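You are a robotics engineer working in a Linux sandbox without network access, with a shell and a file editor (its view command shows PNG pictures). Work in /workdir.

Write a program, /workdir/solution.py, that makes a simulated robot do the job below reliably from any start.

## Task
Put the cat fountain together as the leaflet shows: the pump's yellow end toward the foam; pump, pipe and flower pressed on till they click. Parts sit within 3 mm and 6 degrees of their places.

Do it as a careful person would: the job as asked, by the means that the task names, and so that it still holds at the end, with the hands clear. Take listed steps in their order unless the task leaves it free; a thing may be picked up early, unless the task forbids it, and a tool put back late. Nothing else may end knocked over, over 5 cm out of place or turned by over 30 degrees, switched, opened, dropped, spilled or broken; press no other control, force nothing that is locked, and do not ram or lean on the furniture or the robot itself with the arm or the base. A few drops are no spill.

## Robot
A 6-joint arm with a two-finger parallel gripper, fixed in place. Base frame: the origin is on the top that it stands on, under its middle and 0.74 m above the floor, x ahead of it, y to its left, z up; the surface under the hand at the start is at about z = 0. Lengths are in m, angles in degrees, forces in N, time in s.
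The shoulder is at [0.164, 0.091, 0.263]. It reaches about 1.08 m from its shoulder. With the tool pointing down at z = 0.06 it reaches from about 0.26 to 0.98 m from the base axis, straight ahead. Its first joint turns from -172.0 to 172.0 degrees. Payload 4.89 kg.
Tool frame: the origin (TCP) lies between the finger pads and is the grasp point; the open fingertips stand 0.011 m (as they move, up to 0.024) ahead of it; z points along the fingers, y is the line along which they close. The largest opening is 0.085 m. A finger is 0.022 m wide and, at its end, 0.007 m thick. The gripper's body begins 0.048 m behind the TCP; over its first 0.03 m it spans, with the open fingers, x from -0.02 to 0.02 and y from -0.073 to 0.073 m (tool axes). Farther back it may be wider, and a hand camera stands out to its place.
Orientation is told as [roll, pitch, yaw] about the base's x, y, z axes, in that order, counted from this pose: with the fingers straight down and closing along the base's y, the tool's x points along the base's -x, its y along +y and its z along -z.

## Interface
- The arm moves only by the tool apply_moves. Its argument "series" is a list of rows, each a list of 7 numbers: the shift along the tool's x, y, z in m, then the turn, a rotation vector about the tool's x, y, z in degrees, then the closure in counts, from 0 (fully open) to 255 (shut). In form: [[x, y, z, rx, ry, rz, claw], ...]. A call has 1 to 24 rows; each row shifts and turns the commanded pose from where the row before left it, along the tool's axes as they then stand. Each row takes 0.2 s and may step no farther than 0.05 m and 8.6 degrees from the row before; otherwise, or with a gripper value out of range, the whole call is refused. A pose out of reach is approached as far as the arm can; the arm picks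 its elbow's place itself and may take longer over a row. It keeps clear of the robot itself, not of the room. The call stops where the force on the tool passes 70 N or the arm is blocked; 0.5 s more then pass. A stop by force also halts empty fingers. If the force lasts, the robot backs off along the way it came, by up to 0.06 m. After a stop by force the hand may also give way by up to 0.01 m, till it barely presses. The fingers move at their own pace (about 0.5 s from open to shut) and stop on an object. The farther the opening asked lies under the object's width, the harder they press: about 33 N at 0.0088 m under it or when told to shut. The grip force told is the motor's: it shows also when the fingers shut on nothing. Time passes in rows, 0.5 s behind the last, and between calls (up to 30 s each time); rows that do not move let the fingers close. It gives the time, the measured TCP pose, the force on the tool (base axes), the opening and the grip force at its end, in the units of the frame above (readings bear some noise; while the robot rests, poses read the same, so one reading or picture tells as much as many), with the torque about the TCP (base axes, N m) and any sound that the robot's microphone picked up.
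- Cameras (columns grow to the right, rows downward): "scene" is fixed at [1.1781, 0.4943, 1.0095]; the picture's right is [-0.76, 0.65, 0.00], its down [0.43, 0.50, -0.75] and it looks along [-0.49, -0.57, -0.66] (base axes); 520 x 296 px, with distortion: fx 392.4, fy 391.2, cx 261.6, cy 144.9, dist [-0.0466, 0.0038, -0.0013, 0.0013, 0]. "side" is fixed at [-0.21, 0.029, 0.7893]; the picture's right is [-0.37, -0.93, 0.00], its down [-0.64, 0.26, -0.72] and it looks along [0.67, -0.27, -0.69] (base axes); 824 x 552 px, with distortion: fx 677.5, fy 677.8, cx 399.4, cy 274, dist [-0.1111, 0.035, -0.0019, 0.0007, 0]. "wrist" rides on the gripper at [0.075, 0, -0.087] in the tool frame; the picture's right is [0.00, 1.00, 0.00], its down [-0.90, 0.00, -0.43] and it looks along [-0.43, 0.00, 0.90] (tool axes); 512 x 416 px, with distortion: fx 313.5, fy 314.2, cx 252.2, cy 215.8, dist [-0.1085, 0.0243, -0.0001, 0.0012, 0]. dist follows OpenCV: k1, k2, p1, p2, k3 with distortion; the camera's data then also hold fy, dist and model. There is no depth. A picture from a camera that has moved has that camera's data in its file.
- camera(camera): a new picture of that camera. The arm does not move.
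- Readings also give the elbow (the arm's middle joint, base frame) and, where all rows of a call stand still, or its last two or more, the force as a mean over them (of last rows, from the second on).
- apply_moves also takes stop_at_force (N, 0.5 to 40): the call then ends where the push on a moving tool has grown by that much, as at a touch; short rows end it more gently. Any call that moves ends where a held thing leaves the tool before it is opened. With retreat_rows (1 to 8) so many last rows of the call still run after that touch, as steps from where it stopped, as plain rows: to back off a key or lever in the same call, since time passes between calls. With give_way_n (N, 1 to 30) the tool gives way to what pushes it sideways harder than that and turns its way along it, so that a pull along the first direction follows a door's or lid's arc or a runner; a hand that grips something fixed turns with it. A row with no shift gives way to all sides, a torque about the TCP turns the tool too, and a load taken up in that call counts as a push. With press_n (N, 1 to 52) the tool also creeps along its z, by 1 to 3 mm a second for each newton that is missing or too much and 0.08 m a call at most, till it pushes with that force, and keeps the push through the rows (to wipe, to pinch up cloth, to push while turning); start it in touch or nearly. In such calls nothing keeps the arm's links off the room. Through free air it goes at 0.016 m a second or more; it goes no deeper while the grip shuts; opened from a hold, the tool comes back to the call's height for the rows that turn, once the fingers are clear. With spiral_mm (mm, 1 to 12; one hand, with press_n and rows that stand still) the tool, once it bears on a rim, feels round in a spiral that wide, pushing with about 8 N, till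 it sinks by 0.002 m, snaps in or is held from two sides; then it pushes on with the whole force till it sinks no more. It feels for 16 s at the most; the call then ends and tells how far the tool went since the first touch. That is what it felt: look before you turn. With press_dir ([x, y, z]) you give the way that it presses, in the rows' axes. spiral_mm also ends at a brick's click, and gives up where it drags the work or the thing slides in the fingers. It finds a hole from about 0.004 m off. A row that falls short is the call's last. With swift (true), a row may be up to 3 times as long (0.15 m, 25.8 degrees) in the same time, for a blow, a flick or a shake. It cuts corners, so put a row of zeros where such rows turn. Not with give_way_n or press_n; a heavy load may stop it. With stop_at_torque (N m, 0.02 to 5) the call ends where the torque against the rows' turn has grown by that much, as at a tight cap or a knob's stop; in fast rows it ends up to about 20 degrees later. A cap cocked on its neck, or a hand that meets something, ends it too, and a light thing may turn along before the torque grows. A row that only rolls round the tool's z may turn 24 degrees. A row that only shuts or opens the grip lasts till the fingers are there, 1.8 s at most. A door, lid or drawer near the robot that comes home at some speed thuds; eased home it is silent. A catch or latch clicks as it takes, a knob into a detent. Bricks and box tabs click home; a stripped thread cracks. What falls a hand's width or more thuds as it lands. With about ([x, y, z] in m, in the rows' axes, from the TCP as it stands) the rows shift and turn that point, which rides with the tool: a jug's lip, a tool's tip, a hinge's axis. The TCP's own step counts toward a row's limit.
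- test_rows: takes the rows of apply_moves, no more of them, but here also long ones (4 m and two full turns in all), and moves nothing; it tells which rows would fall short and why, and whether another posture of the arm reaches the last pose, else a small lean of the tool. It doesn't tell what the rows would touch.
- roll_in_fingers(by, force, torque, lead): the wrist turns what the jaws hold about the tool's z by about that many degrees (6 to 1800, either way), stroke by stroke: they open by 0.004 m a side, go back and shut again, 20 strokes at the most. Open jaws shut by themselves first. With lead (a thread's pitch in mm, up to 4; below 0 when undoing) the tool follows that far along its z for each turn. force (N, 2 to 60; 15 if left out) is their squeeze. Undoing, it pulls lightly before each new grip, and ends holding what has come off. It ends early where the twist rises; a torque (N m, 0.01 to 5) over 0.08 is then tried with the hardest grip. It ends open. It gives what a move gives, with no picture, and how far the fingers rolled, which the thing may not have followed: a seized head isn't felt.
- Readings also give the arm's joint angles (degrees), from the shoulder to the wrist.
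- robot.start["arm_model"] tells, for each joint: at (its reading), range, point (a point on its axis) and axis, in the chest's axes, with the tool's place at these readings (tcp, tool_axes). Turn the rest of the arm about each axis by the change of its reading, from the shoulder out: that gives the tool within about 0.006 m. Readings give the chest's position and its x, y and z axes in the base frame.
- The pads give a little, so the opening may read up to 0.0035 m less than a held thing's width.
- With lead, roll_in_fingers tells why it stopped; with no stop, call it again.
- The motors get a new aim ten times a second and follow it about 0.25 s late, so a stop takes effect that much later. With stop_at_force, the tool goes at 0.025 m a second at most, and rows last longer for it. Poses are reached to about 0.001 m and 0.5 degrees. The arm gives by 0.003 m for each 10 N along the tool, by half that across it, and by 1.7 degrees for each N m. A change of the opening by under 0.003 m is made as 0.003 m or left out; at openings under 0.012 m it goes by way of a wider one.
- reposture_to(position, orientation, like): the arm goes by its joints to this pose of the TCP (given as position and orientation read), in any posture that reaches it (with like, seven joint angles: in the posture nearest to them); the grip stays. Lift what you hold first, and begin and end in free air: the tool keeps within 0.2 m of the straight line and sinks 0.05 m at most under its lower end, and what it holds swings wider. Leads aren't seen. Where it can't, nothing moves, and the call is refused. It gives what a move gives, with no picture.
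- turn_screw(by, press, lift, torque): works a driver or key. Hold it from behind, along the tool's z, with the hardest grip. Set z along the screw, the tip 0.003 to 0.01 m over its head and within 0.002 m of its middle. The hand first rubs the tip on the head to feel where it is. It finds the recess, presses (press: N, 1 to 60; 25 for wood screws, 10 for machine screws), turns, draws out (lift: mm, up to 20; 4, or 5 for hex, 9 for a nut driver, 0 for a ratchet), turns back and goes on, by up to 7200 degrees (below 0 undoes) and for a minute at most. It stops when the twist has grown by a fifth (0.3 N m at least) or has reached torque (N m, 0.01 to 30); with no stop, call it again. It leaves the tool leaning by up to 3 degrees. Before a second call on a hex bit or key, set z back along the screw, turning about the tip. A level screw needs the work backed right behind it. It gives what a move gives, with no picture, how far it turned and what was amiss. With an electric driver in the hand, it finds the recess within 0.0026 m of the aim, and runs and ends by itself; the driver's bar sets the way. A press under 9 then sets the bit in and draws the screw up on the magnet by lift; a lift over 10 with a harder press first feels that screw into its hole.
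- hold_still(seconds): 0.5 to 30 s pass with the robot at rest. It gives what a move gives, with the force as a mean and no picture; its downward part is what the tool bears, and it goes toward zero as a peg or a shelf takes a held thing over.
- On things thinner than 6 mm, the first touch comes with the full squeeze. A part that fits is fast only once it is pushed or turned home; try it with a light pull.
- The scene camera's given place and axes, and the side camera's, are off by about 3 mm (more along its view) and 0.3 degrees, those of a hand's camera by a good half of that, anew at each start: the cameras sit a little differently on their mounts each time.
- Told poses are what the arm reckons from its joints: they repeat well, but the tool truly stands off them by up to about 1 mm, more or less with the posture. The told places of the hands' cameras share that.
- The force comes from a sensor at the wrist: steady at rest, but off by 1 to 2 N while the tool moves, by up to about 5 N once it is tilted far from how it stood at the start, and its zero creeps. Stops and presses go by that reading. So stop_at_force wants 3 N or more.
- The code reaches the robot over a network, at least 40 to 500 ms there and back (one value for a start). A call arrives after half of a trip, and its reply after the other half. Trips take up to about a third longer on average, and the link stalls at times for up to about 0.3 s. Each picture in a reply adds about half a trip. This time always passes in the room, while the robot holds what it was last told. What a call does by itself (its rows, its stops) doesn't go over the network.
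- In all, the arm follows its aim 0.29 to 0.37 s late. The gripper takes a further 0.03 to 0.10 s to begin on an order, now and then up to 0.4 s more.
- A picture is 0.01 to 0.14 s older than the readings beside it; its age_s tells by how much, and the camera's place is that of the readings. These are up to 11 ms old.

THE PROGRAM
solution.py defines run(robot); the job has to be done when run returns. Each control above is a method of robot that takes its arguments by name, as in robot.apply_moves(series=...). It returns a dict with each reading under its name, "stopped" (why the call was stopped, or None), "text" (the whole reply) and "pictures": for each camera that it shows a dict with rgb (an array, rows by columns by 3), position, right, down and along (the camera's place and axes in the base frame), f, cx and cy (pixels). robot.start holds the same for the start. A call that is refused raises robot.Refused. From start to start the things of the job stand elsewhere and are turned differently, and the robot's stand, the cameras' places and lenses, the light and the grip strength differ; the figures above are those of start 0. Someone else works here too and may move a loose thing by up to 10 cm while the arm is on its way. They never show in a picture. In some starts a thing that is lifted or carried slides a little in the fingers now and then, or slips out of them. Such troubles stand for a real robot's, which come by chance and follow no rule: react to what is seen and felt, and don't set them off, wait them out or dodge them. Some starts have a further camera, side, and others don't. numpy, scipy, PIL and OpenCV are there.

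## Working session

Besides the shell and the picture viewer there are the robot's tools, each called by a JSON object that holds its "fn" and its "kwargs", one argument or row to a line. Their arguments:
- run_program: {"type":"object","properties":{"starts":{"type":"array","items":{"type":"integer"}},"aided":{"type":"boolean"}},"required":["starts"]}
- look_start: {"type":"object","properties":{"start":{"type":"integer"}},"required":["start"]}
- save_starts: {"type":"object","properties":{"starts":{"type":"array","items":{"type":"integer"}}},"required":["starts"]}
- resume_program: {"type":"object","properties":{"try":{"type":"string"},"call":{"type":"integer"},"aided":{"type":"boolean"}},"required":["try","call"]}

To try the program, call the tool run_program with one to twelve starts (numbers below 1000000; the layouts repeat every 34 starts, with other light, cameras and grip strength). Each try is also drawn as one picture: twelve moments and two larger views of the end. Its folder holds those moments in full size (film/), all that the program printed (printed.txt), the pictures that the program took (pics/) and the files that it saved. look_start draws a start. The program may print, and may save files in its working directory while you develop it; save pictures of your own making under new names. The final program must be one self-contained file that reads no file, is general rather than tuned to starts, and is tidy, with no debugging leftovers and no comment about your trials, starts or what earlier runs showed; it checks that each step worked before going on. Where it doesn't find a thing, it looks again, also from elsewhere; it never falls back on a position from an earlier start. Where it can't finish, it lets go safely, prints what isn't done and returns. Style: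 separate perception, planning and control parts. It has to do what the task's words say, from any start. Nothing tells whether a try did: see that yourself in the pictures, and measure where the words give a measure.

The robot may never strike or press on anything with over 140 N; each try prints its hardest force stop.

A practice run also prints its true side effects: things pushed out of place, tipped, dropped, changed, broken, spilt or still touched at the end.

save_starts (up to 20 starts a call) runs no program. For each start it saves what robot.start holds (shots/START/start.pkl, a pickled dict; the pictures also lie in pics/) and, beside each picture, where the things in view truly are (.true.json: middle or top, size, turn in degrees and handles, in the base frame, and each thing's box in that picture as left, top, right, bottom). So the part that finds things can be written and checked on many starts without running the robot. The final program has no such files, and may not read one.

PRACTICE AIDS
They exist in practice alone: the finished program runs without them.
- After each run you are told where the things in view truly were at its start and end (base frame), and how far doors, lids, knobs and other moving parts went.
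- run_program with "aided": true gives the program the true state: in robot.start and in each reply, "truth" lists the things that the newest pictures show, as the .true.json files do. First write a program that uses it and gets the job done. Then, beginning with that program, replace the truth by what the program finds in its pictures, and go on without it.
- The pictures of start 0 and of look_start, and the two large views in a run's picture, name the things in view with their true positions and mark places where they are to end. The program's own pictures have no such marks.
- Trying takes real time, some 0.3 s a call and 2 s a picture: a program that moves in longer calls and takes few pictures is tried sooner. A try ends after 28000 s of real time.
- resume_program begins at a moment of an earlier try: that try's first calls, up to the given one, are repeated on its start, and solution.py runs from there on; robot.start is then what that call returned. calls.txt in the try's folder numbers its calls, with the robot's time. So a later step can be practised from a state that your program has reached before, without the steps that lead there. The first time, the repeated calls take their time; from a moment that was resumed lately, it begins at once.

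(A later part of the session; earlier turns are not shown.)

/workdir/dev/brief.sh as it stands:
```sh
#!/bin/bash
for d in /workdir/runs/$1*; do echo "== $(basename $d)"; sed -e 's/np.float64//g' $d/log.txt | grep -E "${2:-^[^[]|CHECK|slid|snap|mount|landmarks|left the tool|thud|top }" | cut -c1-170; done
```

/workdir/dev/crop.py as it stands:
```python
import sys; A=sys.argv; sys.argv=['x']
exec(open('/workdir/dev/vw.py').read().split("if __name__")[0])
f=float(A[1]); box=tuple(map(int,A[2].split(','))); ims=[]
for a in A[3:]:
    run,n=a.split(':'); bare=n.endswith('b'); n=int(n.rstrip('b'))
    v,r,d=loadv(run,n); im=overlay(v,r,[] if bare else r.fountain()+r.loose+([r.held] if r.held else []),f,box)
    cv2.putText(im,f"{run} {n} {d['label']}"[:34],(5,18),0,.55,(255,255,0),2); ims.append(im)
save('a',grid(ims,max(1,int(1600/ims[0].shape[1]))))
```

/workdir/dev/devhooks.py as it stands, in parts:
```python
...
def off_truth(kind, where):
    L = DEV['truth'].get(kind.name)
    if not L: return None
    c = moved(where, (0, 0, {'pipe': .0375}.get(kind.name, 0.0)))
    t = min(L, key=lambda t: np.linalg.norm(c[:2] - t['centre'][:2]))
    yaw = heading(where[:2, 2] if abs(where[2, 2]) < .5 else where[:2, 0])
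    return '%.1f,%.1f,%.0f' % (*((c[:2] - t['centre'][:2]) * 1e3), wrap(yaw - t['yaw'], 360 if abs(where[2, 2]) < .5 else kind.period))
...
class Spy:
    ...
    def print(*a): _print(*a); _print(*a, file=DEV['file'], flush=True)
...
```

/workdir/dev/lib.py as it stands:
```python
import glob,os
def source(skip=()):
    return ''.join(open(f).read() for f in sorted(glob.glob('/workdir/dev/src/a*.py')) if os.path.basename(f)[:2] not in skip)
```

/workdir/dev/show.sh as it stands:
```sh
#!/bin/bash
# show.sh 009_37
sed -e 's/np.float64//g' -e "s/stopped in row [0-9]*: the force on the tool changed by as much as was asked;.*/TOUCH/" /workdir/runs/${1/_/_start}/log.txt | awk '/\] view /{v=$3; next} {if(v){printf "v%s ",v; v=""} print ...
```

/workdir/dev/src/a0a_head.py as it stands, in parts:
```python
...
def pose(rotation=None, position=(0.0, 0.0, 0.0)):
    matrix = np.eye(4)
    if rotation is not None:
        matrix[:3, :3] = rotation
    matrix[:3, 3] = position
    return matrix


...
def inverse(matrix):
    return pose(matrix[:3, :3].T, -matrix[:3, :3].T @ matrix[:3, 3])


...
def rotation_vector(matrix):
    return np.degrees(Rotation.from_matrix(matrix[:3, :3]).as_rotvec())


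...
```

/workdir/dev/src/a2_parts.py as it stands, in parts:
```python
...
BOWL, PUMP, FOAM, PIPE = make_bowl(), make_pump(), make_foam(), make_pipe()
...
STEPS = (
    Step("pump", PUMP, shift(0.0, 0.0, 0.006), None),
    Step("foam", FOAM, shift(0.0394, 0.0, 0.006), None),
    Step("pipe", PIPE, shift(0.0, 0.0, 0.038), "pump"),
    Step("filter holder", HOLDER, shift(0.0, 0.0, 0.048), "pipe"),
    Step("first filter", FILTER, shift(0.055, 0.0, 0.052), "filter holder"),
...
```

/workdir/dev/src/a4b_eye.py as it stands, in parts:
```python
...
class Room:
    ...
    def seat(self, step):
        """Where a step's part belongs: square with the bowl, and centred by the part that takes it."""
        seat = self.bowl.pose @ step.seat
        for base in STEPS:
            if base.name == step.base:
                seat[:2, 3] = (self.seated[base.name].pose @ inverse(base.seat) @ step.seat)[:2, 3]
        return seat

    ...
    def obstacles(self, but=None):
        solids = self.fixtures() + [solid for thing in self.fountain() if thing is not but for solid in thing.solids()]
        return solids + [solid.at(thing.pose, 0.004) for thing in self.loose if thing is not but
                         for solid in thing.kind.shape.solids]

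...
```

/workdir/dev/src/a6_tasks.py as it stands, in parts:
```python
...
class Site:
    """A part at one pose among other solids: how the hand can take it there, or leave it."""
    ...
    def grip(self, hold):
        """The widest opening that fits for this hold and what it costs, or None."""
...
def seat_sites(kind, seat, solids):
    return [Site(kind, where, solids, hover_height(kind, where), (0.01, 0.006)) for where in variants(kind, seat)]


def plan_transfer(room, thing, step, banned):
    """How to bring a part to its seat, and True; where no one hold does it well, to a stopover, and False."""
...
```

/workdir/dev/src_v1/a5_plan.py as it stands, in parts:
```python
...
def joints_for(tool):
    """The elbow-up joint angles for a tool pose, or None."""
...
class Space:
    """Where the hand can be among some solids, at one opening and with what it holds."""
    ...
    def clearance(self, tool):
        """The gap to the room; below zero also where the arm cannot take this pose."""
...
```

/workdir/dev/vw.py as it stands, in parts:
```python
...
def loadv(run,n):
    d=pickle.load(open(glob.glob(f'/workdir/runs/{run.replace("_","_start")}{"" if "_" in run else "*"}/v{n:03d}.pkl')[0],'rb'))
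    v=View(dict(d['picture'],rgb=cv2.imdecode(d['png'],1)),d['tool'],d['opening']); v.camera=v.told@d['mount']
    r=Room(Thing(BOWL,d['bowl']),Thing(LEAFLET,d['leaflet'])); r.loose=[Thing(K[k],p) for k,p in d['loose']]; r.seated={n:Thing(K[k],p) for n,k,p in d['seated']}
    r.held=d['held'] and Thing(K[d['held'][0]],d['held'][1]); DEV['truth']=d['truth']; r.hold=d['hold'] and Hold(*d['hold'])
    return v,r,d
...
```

```bash
cd /workdir/dev; ./brief.sh 009 '^[^[]|CHECK|snap|mount|landmarks|left the tool|thud|top |touch [^f]|touch fi|gripped' | grep -v 'flower: the fingers\|gripped 0.05' | cut -c1-120 | head -150; python3 - <<'E'
import sys; sys.argv=['x']
exec(open('/workdir/dev/vw.py').read().split("if __name__")[0])
v,r,d=loadv('009_40',79)
for t in r.loose: print(t.kind.name,t.pose[:3,3],off_truth(t.kind,t.pose))
th=[t for t in r.loose if t.kind is FOAM][0]; print(th.pose)
print(plan_transfer(r,th,STEPS[1],[]))
E
```

```text
== 009_start37
[0] landmarks 0.6261 0.8461 -7.5,0.0,0
[19] mount [-1.86 -0.1   1.79] [-0.15  0.02  0.02] [(0.6181824501851921), (0.45748578175697047)] 0.4,-0.5,0
[111] gripped 0.036 0.036
[122] touch pump [ 0.28 -0.23  6.65] [ 0.01 -0.2   0.11] [-0.1 -1.   0.7] True
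[123] touch pump [ 0.85 -0.21  6.16] [ 0.11 -0.3   0.11] [-0.1 -1.7  0.8] True
[128] touch pump [-0.09  0.22  6.98] [ 0.14 -0.02  0.12] [ 0.1 -0.1  0.9] True
[129] touch pump [0.08 0.27 6.67] [0.24 0.18 0.22] [ 0.2 -0.2  0.8] True
[134] touch pump [0.37 0.38 0.36] [-0.15  0.17 -0.12] [-0.5  0.1  1.5] True
[139]    > heard: snap
[144] CHECK pump [ 0.83 -0.2  -1.08] [-0.21 -0.31 -0.54] 0.6145 True
[155] gripped 0.0316 0.036
foam: the part cannot go in as it is held
[191] gripped 0.0316 0.036
foam: the part cannot go in as it is held
[227] gripped 0.0316 0.036
foam: the part cannot go in as it is held
[262] gripped 0.0316 0.036
foam: the part cannot go in as it is held
[298] gripped 0.0316 0.036
[333] CHECK foam [-4.53  0.83  1.58] [ 0.18 -1.39 -0.26] 0.7469 False
foam: the part does not sit right
[342] gripped 0.0296 0.036
foam: the arm stopped on its way (None)
[353]    > stopped in row 6: the held thing left the tool; the commanded pose is now the measured one
then: the arm stopped on its way (stopped in row 6: the held thing left the tool; the commanded pose is now the measured
then: the part has left the fingers
foam: there is no way to take the part there
foam: there is no way to take the part there
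foam: there is no way to take the part there
foam: there is no way to take the part there
Stopped: gave up on the foam
Not done: foam, pipe, filter holder, first filter, second filter, dish, flower
== 009_start38
[0] landmarks 0.5813 0.7899 -6.8,-6.0,-1
[22] mount [0.41 0.94 0.53] [ 0.27  0.05 -0.08] [(0.6593235770484466), (0.5005666060385302)] -0.3,-0.0,-0
[66] gripped 0.048 0.048
[78] touch pump [-0.22  0.16  6.12] [ 0.11 -0.22  0.29] [ 0.7  1.9 -1.2] True
[79] touch pump [-0.1   0.53  0.82] [ 0.21 -0.12  0.01] [1.  1.7 1.3] True
[85]    > heard: snap
[90] CHECK pump [-0.01  0.47 -0.65] [ 0.3  -0.79 -0.58] 0.6321 True
[102] gripped 0.0316 0.036
foam: the part cannot go in as it is held
[173] gripped 0.0316 0.036
[188] CHECK foam [ 0.9   0.25 -1.49] [0.14 0.22 0.32] 0.5802 False
[202] gripped 0.018 0.018
[217] touch pipe [0.27 0.54 2.33] [0.27 0.07 0.04] [ 0.6 -1.6 -0.4] True
[221] CHECK pipe [-0.38  0.77  2.58] [ 0.14 -0.15 -0.09] 0.5935 False
[229] top -1.5708
[234]    > heard: snap
[254] gripped 0.032 0.032
[267] touch holder [-0.74  0.17 51.15] [ 0.25 -0.01 -0.28] [0.  0.6 0.8] True
[268] touch holder [-0.74  0.27 50.65] [ 0.25 -0.01 -0.28] [ 0.5  0.5 -1.1] True
[278] touch holder [-0.68  0.45  0.73] [0.02 0.15 0.12] [-0.3  0.2  0.4] True
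[282] CHECK filter holder [0.34 0.86 1.13] [0.22 0.03 0.12] 0.8193 False
[296] gripped 0.042 0.042
first filter: the part has left the fingers
[309] gripped 0.042 0.042
[324] touch filter [-0.03 -0.25  0.2 ] [-0.08 -0.28  0.06] [ 0.2 -0.1  1.3] True
[328] CHECK first filter [ 0.42  0.93 -0.7 ] [-0.38  0.09  0.01] 0.751 False
[352] gripped 0.042 0.042
[365] touch filter [ 0.88 -0.28  0.12] [-0.23 -0.11 -0.11] [ 0.5 -0.7  1.2] True
[369] CHECK second filter [ 0.99  0.13 -0.75] [-0.68 -0.15 -0.23] 0.7857 False
[381] gripped 0.044 0.044
[394] touch dish [-0.09 -0.2   0.25] [-0.22  0.13 -0.3 ] [ 0.1 -0.3 -1.5] True
[399] CHECK dish [0.7  0.49 0.33] [ 0.37 -0.07 -0.21] 0.7468 False
Stopped: gave up on the flower
Not done: flower
== 009_start39
[0] landmarks 0.5159 0.7656 1.2,-1.8,0
[21] mount [ 1.79  0.31 -1.76] [-0.1   0.05  0.01] [(0.7414905885833193), (0.5425190627645277)] -0.5,-0.1,1
[80] gripped 0.036 0.036
[93] touch pump [0.44 0.03 3.73] [ 0.26 -0.28  0.04] [ 0.   0.2 -0.5] True
[95] touch pump [0.89 0.02 1.33] [ 0.26 -0.28  0.04] [ 0.  -0.1  0.7] True
[101]    > heard: snap
[107] CHECK pump [ 0.78  0.97 -0.58] [ 1.34 -0.67  1.2 ] 0.5277 True
[121] gripped 0.0313 0.036
[140] CHECK foam [ 0.27  0.45 -1.15] [-0.21 -0.11  0.2 ] 0.7004 False
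pipe: the part has been moved
pipe: the part has been moved
[178] gripped 0.0164 0.018
[194] touch pipe [-0.29  0.62  1.7 ] [ 0.23 -0.01  0.26] [-0.6 -0.3  0.2] True
[199] CHECK pipe [-0.86  0.18  2.1 ] [ 0.29 -0.31  0.4 ] 0.5859 False
[207] top -1.0923
[213]    > heard: snap
[233] gripped 0.0319 0.032
[251] touch holder [-0.53  0.21  0.87] [0.09 0.01 0.02] [-0.7 -1.4  2.2] True
[256] CHECK filter holder [-0.11  0.3   0.95] [ 0.14 -0.23 -0.07] 0.7894 False
[270] gripped 0.0418 0.042
[284] touch filter [ 0.45 -0.3   0.4 ] [-0.04 -0.04  0.15] [-0.3 -1.2  0.9] True
[289] CHECK first filter [ 0.65  0.31 -0.53] [ 0.34 -0.01  0.2 ] 0.8106 False
[305] gripped 0.0418 0.042
[323] touch filter [ 0.01 -0.46  0.18] [-0.19 -0.13 -0.06] [-0.5 -0.2  1.4] True
[328] CHECK second filter [-0.26  0.88 -0.71] [ 0.58  0.12 -0.04] 0.7732 False
[342] gripped 0.044 0.044
[360] touch dish [-0.58 -0.19  0.14] [-0.22 -0.04  0.19] [-0.3 -1.1 -1.8] True
[365] CHECK dish [ 0.25  0.51 -0.31] [0.31 0.46 0.2 ] 0.734 False
Stopped: gave up on the flower
Not done: flower
== 009_start40
[0] landmarks 0.5399 0.7806 0.8,7.1,0
[26] mount [ 2.12 -0.61  0.71] [-0.05  0.19  0.  ] [(0.810386819127062), (0.5840887879444344)] -0.4,0.5,0
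[120] gripped 0.0359 0.036
[130] touch pump [ 0.32 -0.21  2.4 ] [-0.05  0.08 -0.24] [-0.5  0.3  1.5] True
[136]    > heard: snap
[140] CHECK pump [-0.04 -0.54 -0.78] [-0.39 -1.52  0.52] 0.5261 True
foam: the part has been moved
foam: the part has been moved
[159] gripped 0.0307 0.036
foam: the part cannot go in as it is held
[205] gripped 0.0307 0.036
[250] CHECK foam [-4.23  0.64  0.66] [ 0.26 -1.22  0.19] 0.7039 False
foam: the part does not sit right
[264] gripped 0.0292 0.036
[282] CHECK foam [ 3.63 -0.71  1.83] [0.42 0.85 0.03] 0.6152 False
foam: the part does not sit right
[290] gripped 0.0303 0.036
foam: the part cannot go in as it is held
[331] gripped 0.0307 0.036
foam: the bowl has been moved
[369] gripped 0.0307 0.036
foam: the bowl has been moved
foam: there is no way to take the part there
foam: there is no way to take the part there
Stopped: gave up on the foam
Not done: foam, pipe, filter holder, first filter, second filter, dish, flower
filter [ 0.44 -0.4  -0.  ] -0.4,-0.1,0
filter [ 0.49 -0.23 -0.  ] -0.8,0.0,0
flower [ 0.1  -0.31 -0.  ] -0.9,0.7,1
holder [ 0.78 -0.65 -0.  ] 514.9,-403.9,-50
dish [ 0.88 -0.45  0.  ] 0.0,0.5,0
foam [ 0.6  -0.29 -0.  ] 0.6,-0.0,0
[[ 1.   -0.02 -0.    0.6 ]
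 [ 0.02  1.    0.   -0.29]
 [ 0.   -0.    1.   -0.  ]
 [ 0.    0.    0.    1.  ]]
(None, True)
```

```bash
cd /workdir/dev; ./show.sh 009_40 | grep -E "spot|missing|bowl \[|lying|moved" | head -42 | cut -c1-230; ./show.sh 009_37 | grep -E "spot|missing|bowl \[" | head -24 | cut -c1-230;  ./show.sh 009_39 | grep -B3 -A1 "moved" | cut -c1-200; ./show.sh 009_37 | grep -B8 "on its way (None" | cut -c1-200
```

```text
v1 [10] bowl [0.78, 0.62, 0.57, 0.42] 0.0,-2.6,0
v2 [16] bowl [0.74, 0.58, 0.51, 0.42] -3.1,1.6,0
v3 [26] bowl [0.79, 0.63, 0.59, 0.5] 2.2,2.4,0
v4 [29] spot [('filter', 0.76, '-0.8,0.0,0'), ('filter', 0.75, '-0.9,0.1,0'), ('pipe', 0.25, '-121.8,-134.2,94'), ('foam', 0.65, '-0.2,0.3,3'), ('pump', 0.59, '-0.3,0.0,-0'), ('holder', 0.62, '-1.1,-0.3,0'), ('holder', 0.46, '3.6,
[29] missing ['pipe', 'flower']
v5 [38] spot [('filter', 0.84, '-0.4,-0.1,0'), ('pipe', 0.21, '-291.6,-75.1,-91'), ('pipe', 0.21, '-153.0,-50.2,-179'), ('holder', 0.68, '-0.0,-0.2,0'), ('dish', 0.33, '-604.0,196.4,66'), ('flower', 0.57, '-0.9,0.7,1')]
[38] missing ['pipe']
v6 [47] spot [('dish', 0.61, '0.0,0.5,0')]
[47] missing ['pipe']
v7 [58] spot [('pipe', 0.23, '663.5,338.3,3'), ('foam', 0.8, '0.3,1.4,1'), ('foam', 0.25, '0.9,13.3,87'), ('pump', 0.6, '0.5,1.3,-0')]
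[58] missing ['pipe']
v8 [68] spot [('filter', 0.71, '-1.8,-0.4,0'), ('filter', 0.4, '-2.0,16.9,0'), ('pipe', 0.27, '-2.1,-3.6,-1'), ('pipe', 0.25, '-1.9,2.0,-175'), ('holder', 0.6, '-1.7,-1.2,0'), ('flower', 0.48, '-3.0,-1.4,2')]
[68] missing ['pipe']
v9 [79] spot [('filter', 0.61, '0.4,0.9,0'), ('holder', 0.62, '0.5,1.2,1'), ('holder', 0.56, '-109.5,5.3,1'), ('holder', 0.43, '-1.8,28.2,9'), ('dish', 0.5, '-597.2,207.9,61'), ('dish', 0.44, '-599.2,190.4,63'), ('dish', 0.42, '-7
[79] missing ['pipe']
v10 [86] spot [('filter', 0.75, '-0.2,0.6,0'), ('pipe', 0.24, '-145.3,-170.3,4'), ('pipe', 0.23, '-126.1,-150.3,94'), ('pipe', 0.21, '-146.1,-170.0,-178'), ('pump', 0.29, '-379.5,-147.0,160'), ('holder', 0.81, '514.9,-403.9,-50'),
[86] missing ['pipe']
v11 [98] spot [('pipe', 0.21, '-296.8,-81.6,-91'), ('pump', 0.24, '-1122.0,-326.8,47'), ('pump', 0.24, '-1128.3,-295.4,115'), ('holder', 0.65, '1.7,0.8,0'), ('dish', 0.36, '-610.6,193.8,65'), ('dish', 0.29, '-625.9,194.6,66'), ('f
[98] missing ['pipe']
v12 [112] lying pump 0.6405 -0.4,0.0,-1 1.5434
v13 [114] lying pump 0.5903 -0.0,-0.1,-1 0.5021
v18 [143] lying foam 0.7793 0.6,0.4,-0 1.0622
v19 [145] lying foam 0.7238 3.2,8.9,5 20.9469
foam: the part has been moved
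v20 [151] lying foam 0.699 -0.3,-0.3,1 70.4844
foam: the part has been moved
v21 [153] lying foam 0.7392 -0.0,-0.6,1 0.387
v22 [155] lying foam 0.7201 0.1,-0.2,-0 0.4147
v32 [198] lying foam 0.7721 0.8,-0.6,0 1.8586
v33 [200] lying foam 0.7792 0.9,0.0,0 0.6663
v45 [257] lying foam 0.5585 -0.0,-4.0,0 1.7983
v46 [259] lying foam 0.5341 -0.4,-3.4,-0 0.7581
v52 [283] lying foam 0.6818 -0.1,3.4,0 0.641
v53 [285] lying foam 0.6238 0.6,1.9,-0 1.6783
v61 [324] lying foam 0.7324 0.1,0.2,1 5.8846
v62 [326] lying foam 0.7281 0.3,0.3,0 0.3394
foam: the bowl has been moved
v70 [363] lying foam 0.7683 0.5,-0.4,0 0.8352
v71 [365] lying foam 0.7703 0.6,-0.0,0 0.4022
foam: the bowl has been moved
v80 [410] spot [('foam', 0.85, '0.3,-0.5,-0')]
[410] missing ['pipe']
v1 [9] bowl [0.52, 0.46, 0.42, 0.32] -0.5,1.5,1
v2 [14] bowl [0.58, 0.52, 0.42, 0.29] 2.2,-0.9,0
v3 [19] bowl [0.31, 0.28, 0.28, 0.22] 1.0,-4.8,-0
v4 [22] spot [('filter', 0.8, '0.4,-0.6,-0'), ('filter', 0.73, '-0.6,-0.7,-0'), ('pump', 0.63, '0.9,0.9,-1'), ('holder', 0.67, '-0.4,-0.4,0'), ('dish', 0.43, '0.3,0.5,-0')]
[22] missing ['foam', 'pipe', 'flower']
v5 [33] spot [('filter', 0.8, '-0.9,0.6,0'), ('pipe', 0.26, '-3.4,1.0,5'), ('foam', 0.23, '-808.6,84.1,-71'), ('pump', 0.35, '-468.3,-247.1,35'), ('holder', 0.64, '-0.5,0.2,-0'), ('dish', 0.31, '-455.2,110.8,85'), ('dish', 0.31, '
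[33] missing ['foam', 'pipe']
v6 [45] spot [('foam', 0.77, '0.7,-1.1,2'), ('dish', 0.59, '0.0,0.3,-0')]
[45] missing ['pipe']
v7 [58] spot [('pipe', 0.28, '562.2,277.0,124')]
[58] missing ['pipe']
v8 [66] spot [('filter', 0.71, '-0.4,0.5,0'), ('filter', 0.66, '0.7,0.4,-0'), ('holder', 0.64, '-0.1,0.2,-0'), ('dish', 0.32, '-451.6,109.5,85'), ('dish', 0.31, '-433.2,106.5,85'), ('flower', 0.56, '0.0,0.4,-1')]
[66] missing ['pipe']
v9 [75] spot [('foam', 0.82, '0.8,-0.0,1'), ('pump', 0.25, '-0.1,2.0,-7')]
[75] missing ['pipe']
v10 [87] spot [('filter', 0.77, '-0.9,-0.9,-0'), ('filter', 0.64, '-0.5,-0.4,-0'), ('pipe', 0.24, '40.7,-259.9,120'), ('pump', 0.44, '-284.8,-187.1,69'), ('pump', 0.34, '-312.3,-200.3,70'), ('pump', 0.31, '-323.9,-201.5,-23'), ('p
[87] missing ['pipe']
v11 [94] spot [('dish', 0.66, '0.4,-1.4,-1')]
[94] missing ['pipe']
v68 [356] spot [('pipe', 0.35, '0.2,0.5,-0')]
[356] missing ['foam']
v69 [360] spot [('pipe', 0.27, '0.9,-1.7,1')]
[360] missing ['foam']
v70 [367] spot [('pipe', 0.34, '1.2,-1.3,-1'), ('foam', 0.58, '-382.8,152.3,86'), ('foam', 0.49, '-382.6,104.2,87')]
[140] CHECK foam [ 0.27  0.45 -1.15] [-0.21 -0.11  0.2 ] 0.7004 False
[140] PLAN pipe False 0.5516 14.9972 15.0
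v20 [150] lying pipe 0.5777 0.1,0.3,-0 72.0815
pipe: the part has been moved
[150] PLAN pipe True 2.5448 55.0016 37.6
v21 [159] lying pipe 0.5442 -0.3,0.2,-0 0.4341
v22 [162] lying pipe 0.4664 -0.3,0.3,-95 85.0869
pipe: the part has been moved
[165] PLAN pipe True 2.5461 54.9971 37.6
v62 [335] lying foam 0.7393 0.7,3.2,1 0.5135
v63 [337] lying foam 0.7236 0.9,2.1,1 1.0657
[342] gripped 0.0296 0.036
v64 [346] held foam firm [-0.31 -0.   -0.27] [-0.01 -0.04  0.03] 0.3997
[346] held foam slid [-4.68  0.   -0.14] [  0.07 -10.01  -0.62] 0.7976
v65 [349] held foam firm [-0.12  0.   -0.08] [-0.01 -0.07  0.03] 0.2619
[349] held foam slid [-1.69  0.   -9.83] [0.03 8.39 0.07] 0.7547
[349] fountain [-0.43  0.57  0.14 -0.29] 0.733 436 -0.1,-0.2,0
foam: the arm stopped on its way (None)
```

```bash
cd /workdir/dev; python3 crop.py 1 0,0,512,416 009_40:4b 009_40:5b 009_40:10b 009_37:5b 009_37:3 009_37:10b 009_39:21 009_39:22 009_40:19
```

```text
(no output)
```

View /workdir/dev/a.png

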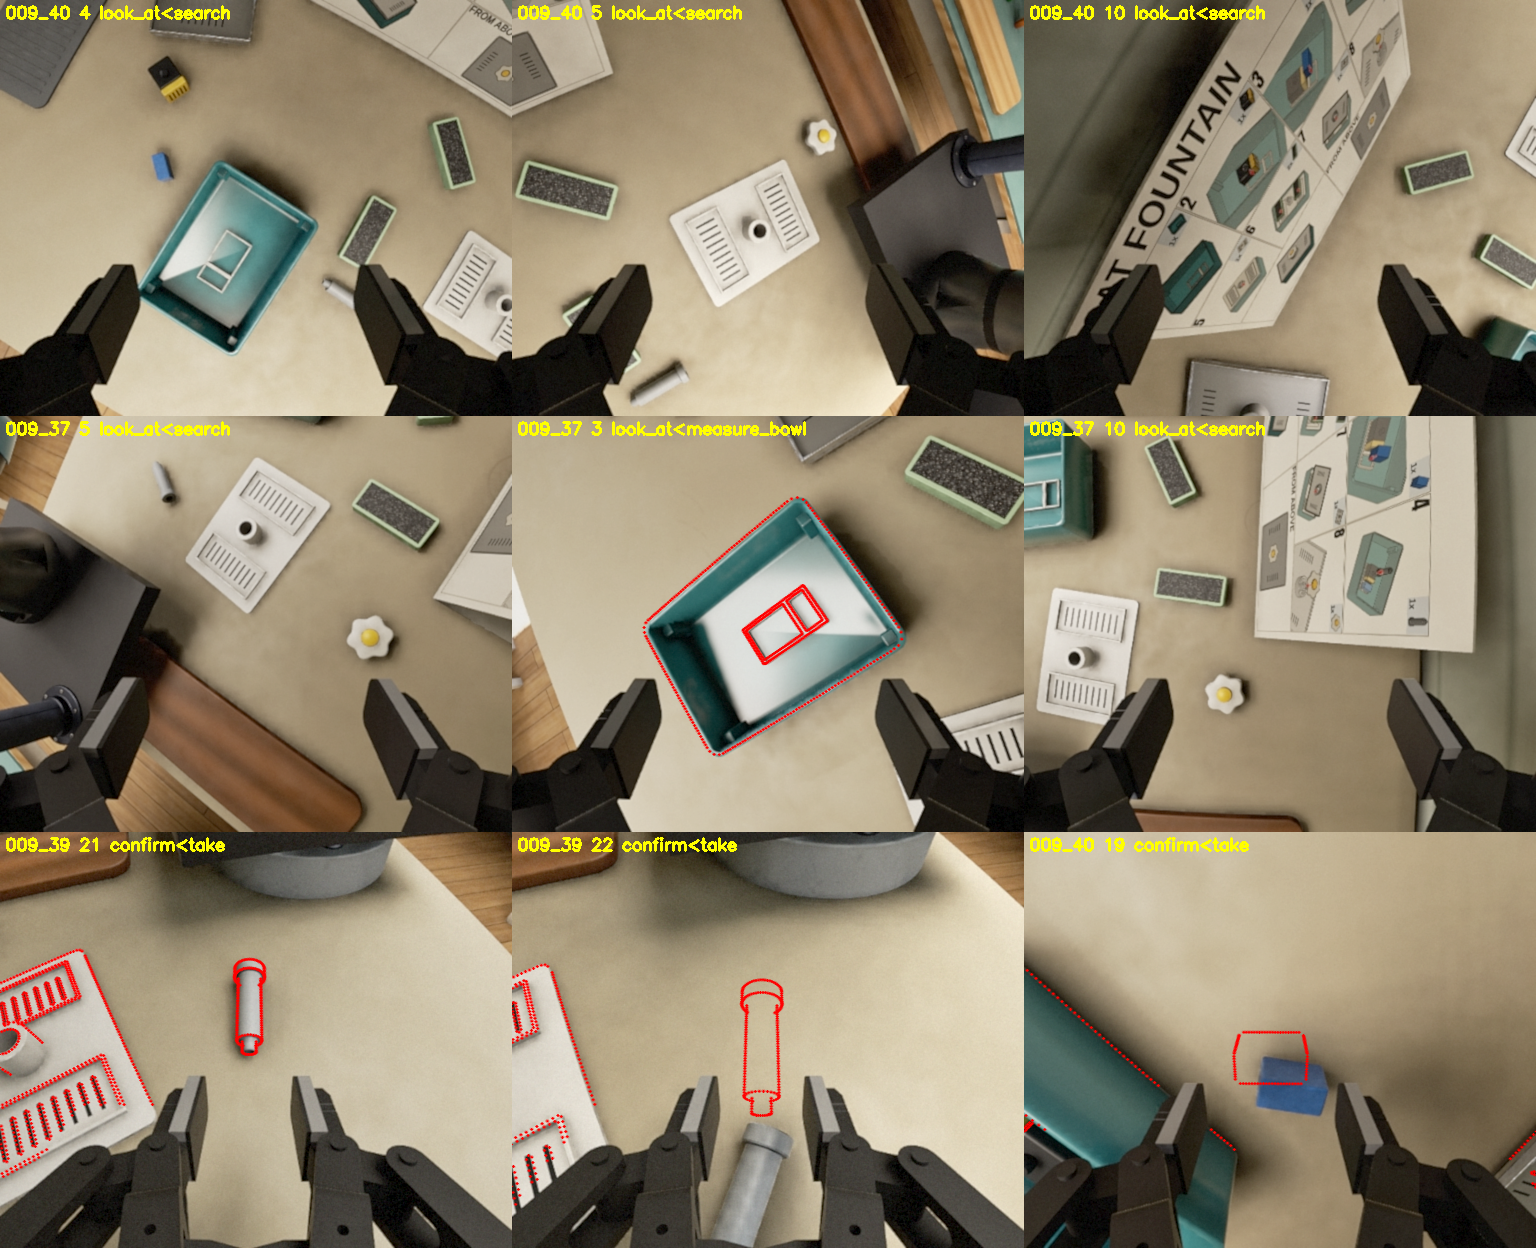

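```bash
cd /workdir/dev; python3 - <<'E'
import sys; sys.argv=['x']
exec(open('/workdir/dev/vw.py').read().split("if __name__")[0])
v,r,d=loadv('009_40',79)
th=[t for t in r.loose if t.kind is FOAM][0]
so=r.obstacles(th); src=Site(FOAM,th.pose,so); seats=seat_sites(FOAM,r.seat(STEPS[1]),so)
print(sum(bool(src.grip(h)) for h in FOAM.holds),[sum(bool(s.grip(h)) for h in FOAM.holds) for s in seats])
e=inverse(r.bowl.pose)@r.seated['pump'].pose; print(e[:3,3]*1e3,rotation_vector(e))
h=FOAM.holds[9]; print([Space([s],.042).clearance(seats[0].where@h.tool) for s in so][:16])
v,r,d=loadv('009_37',65); print(joints_for(d['tool']))
E
grep -n "3[45][0-9]\.[0-9]* s\|^ *2[0-2][0-9] " ../runs/009_start37/calls.txt | sed -n 1,14p | cut -c1-220; ./show.sh 009_37 | grep -A3 "^v65" | cut -c1-200
```

```text
60 [0, 0]
[-0.03 -0.45  3.97] [-0.39 -1.52  0.52]
[0.01725696655762202, 0.01725696655762202, 0.01725696655762202, 0.009045288334519778, 0.014290537882227769, 0.01725696655762202, 0.001150478013549061, 0.014290537882227769, 0.013520271713173507, 0.0012105788424457975, 0.009054851881482584, 0.00030704483497723256, 0.011165500931554825, 0.01725696655762202, 0.01725696655762202, 0.01725696655762202]
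[-43.09  19.04 116.98 128.86  83.    42.99]
200:200 337.1 s camera
201:201 338.4 s apply_moves
202:202 340.8 s apply_moves
203:203 342.4 s apply_moves
204:204 346.2 s apply_moves
205:205 346.4 s camera
206:206 347.9 s apply_moves
207:207 348.9 s apply_moves
208:208 349.0 s camera
209:209 351.0 s apply_moves
210:210 351.1 s camera
211:211 352.9 s apply_moves
212:212 353.1 s camera
213:213 355.6 s apply_moves
v65 [349] held foam firm [-0.12  0.   -0.08] [-0.01 -0.07  0.03] 0.2619
[349] held foam slid [-1.69  0.   -9.83] [0.03 8.39 0.07] 0.7547
[349] fountain [-0.43  0.57  0.14 -0.29] 0.733 436 -0.1,-0.2,0
foam: the arm stopped on its way (None)
```

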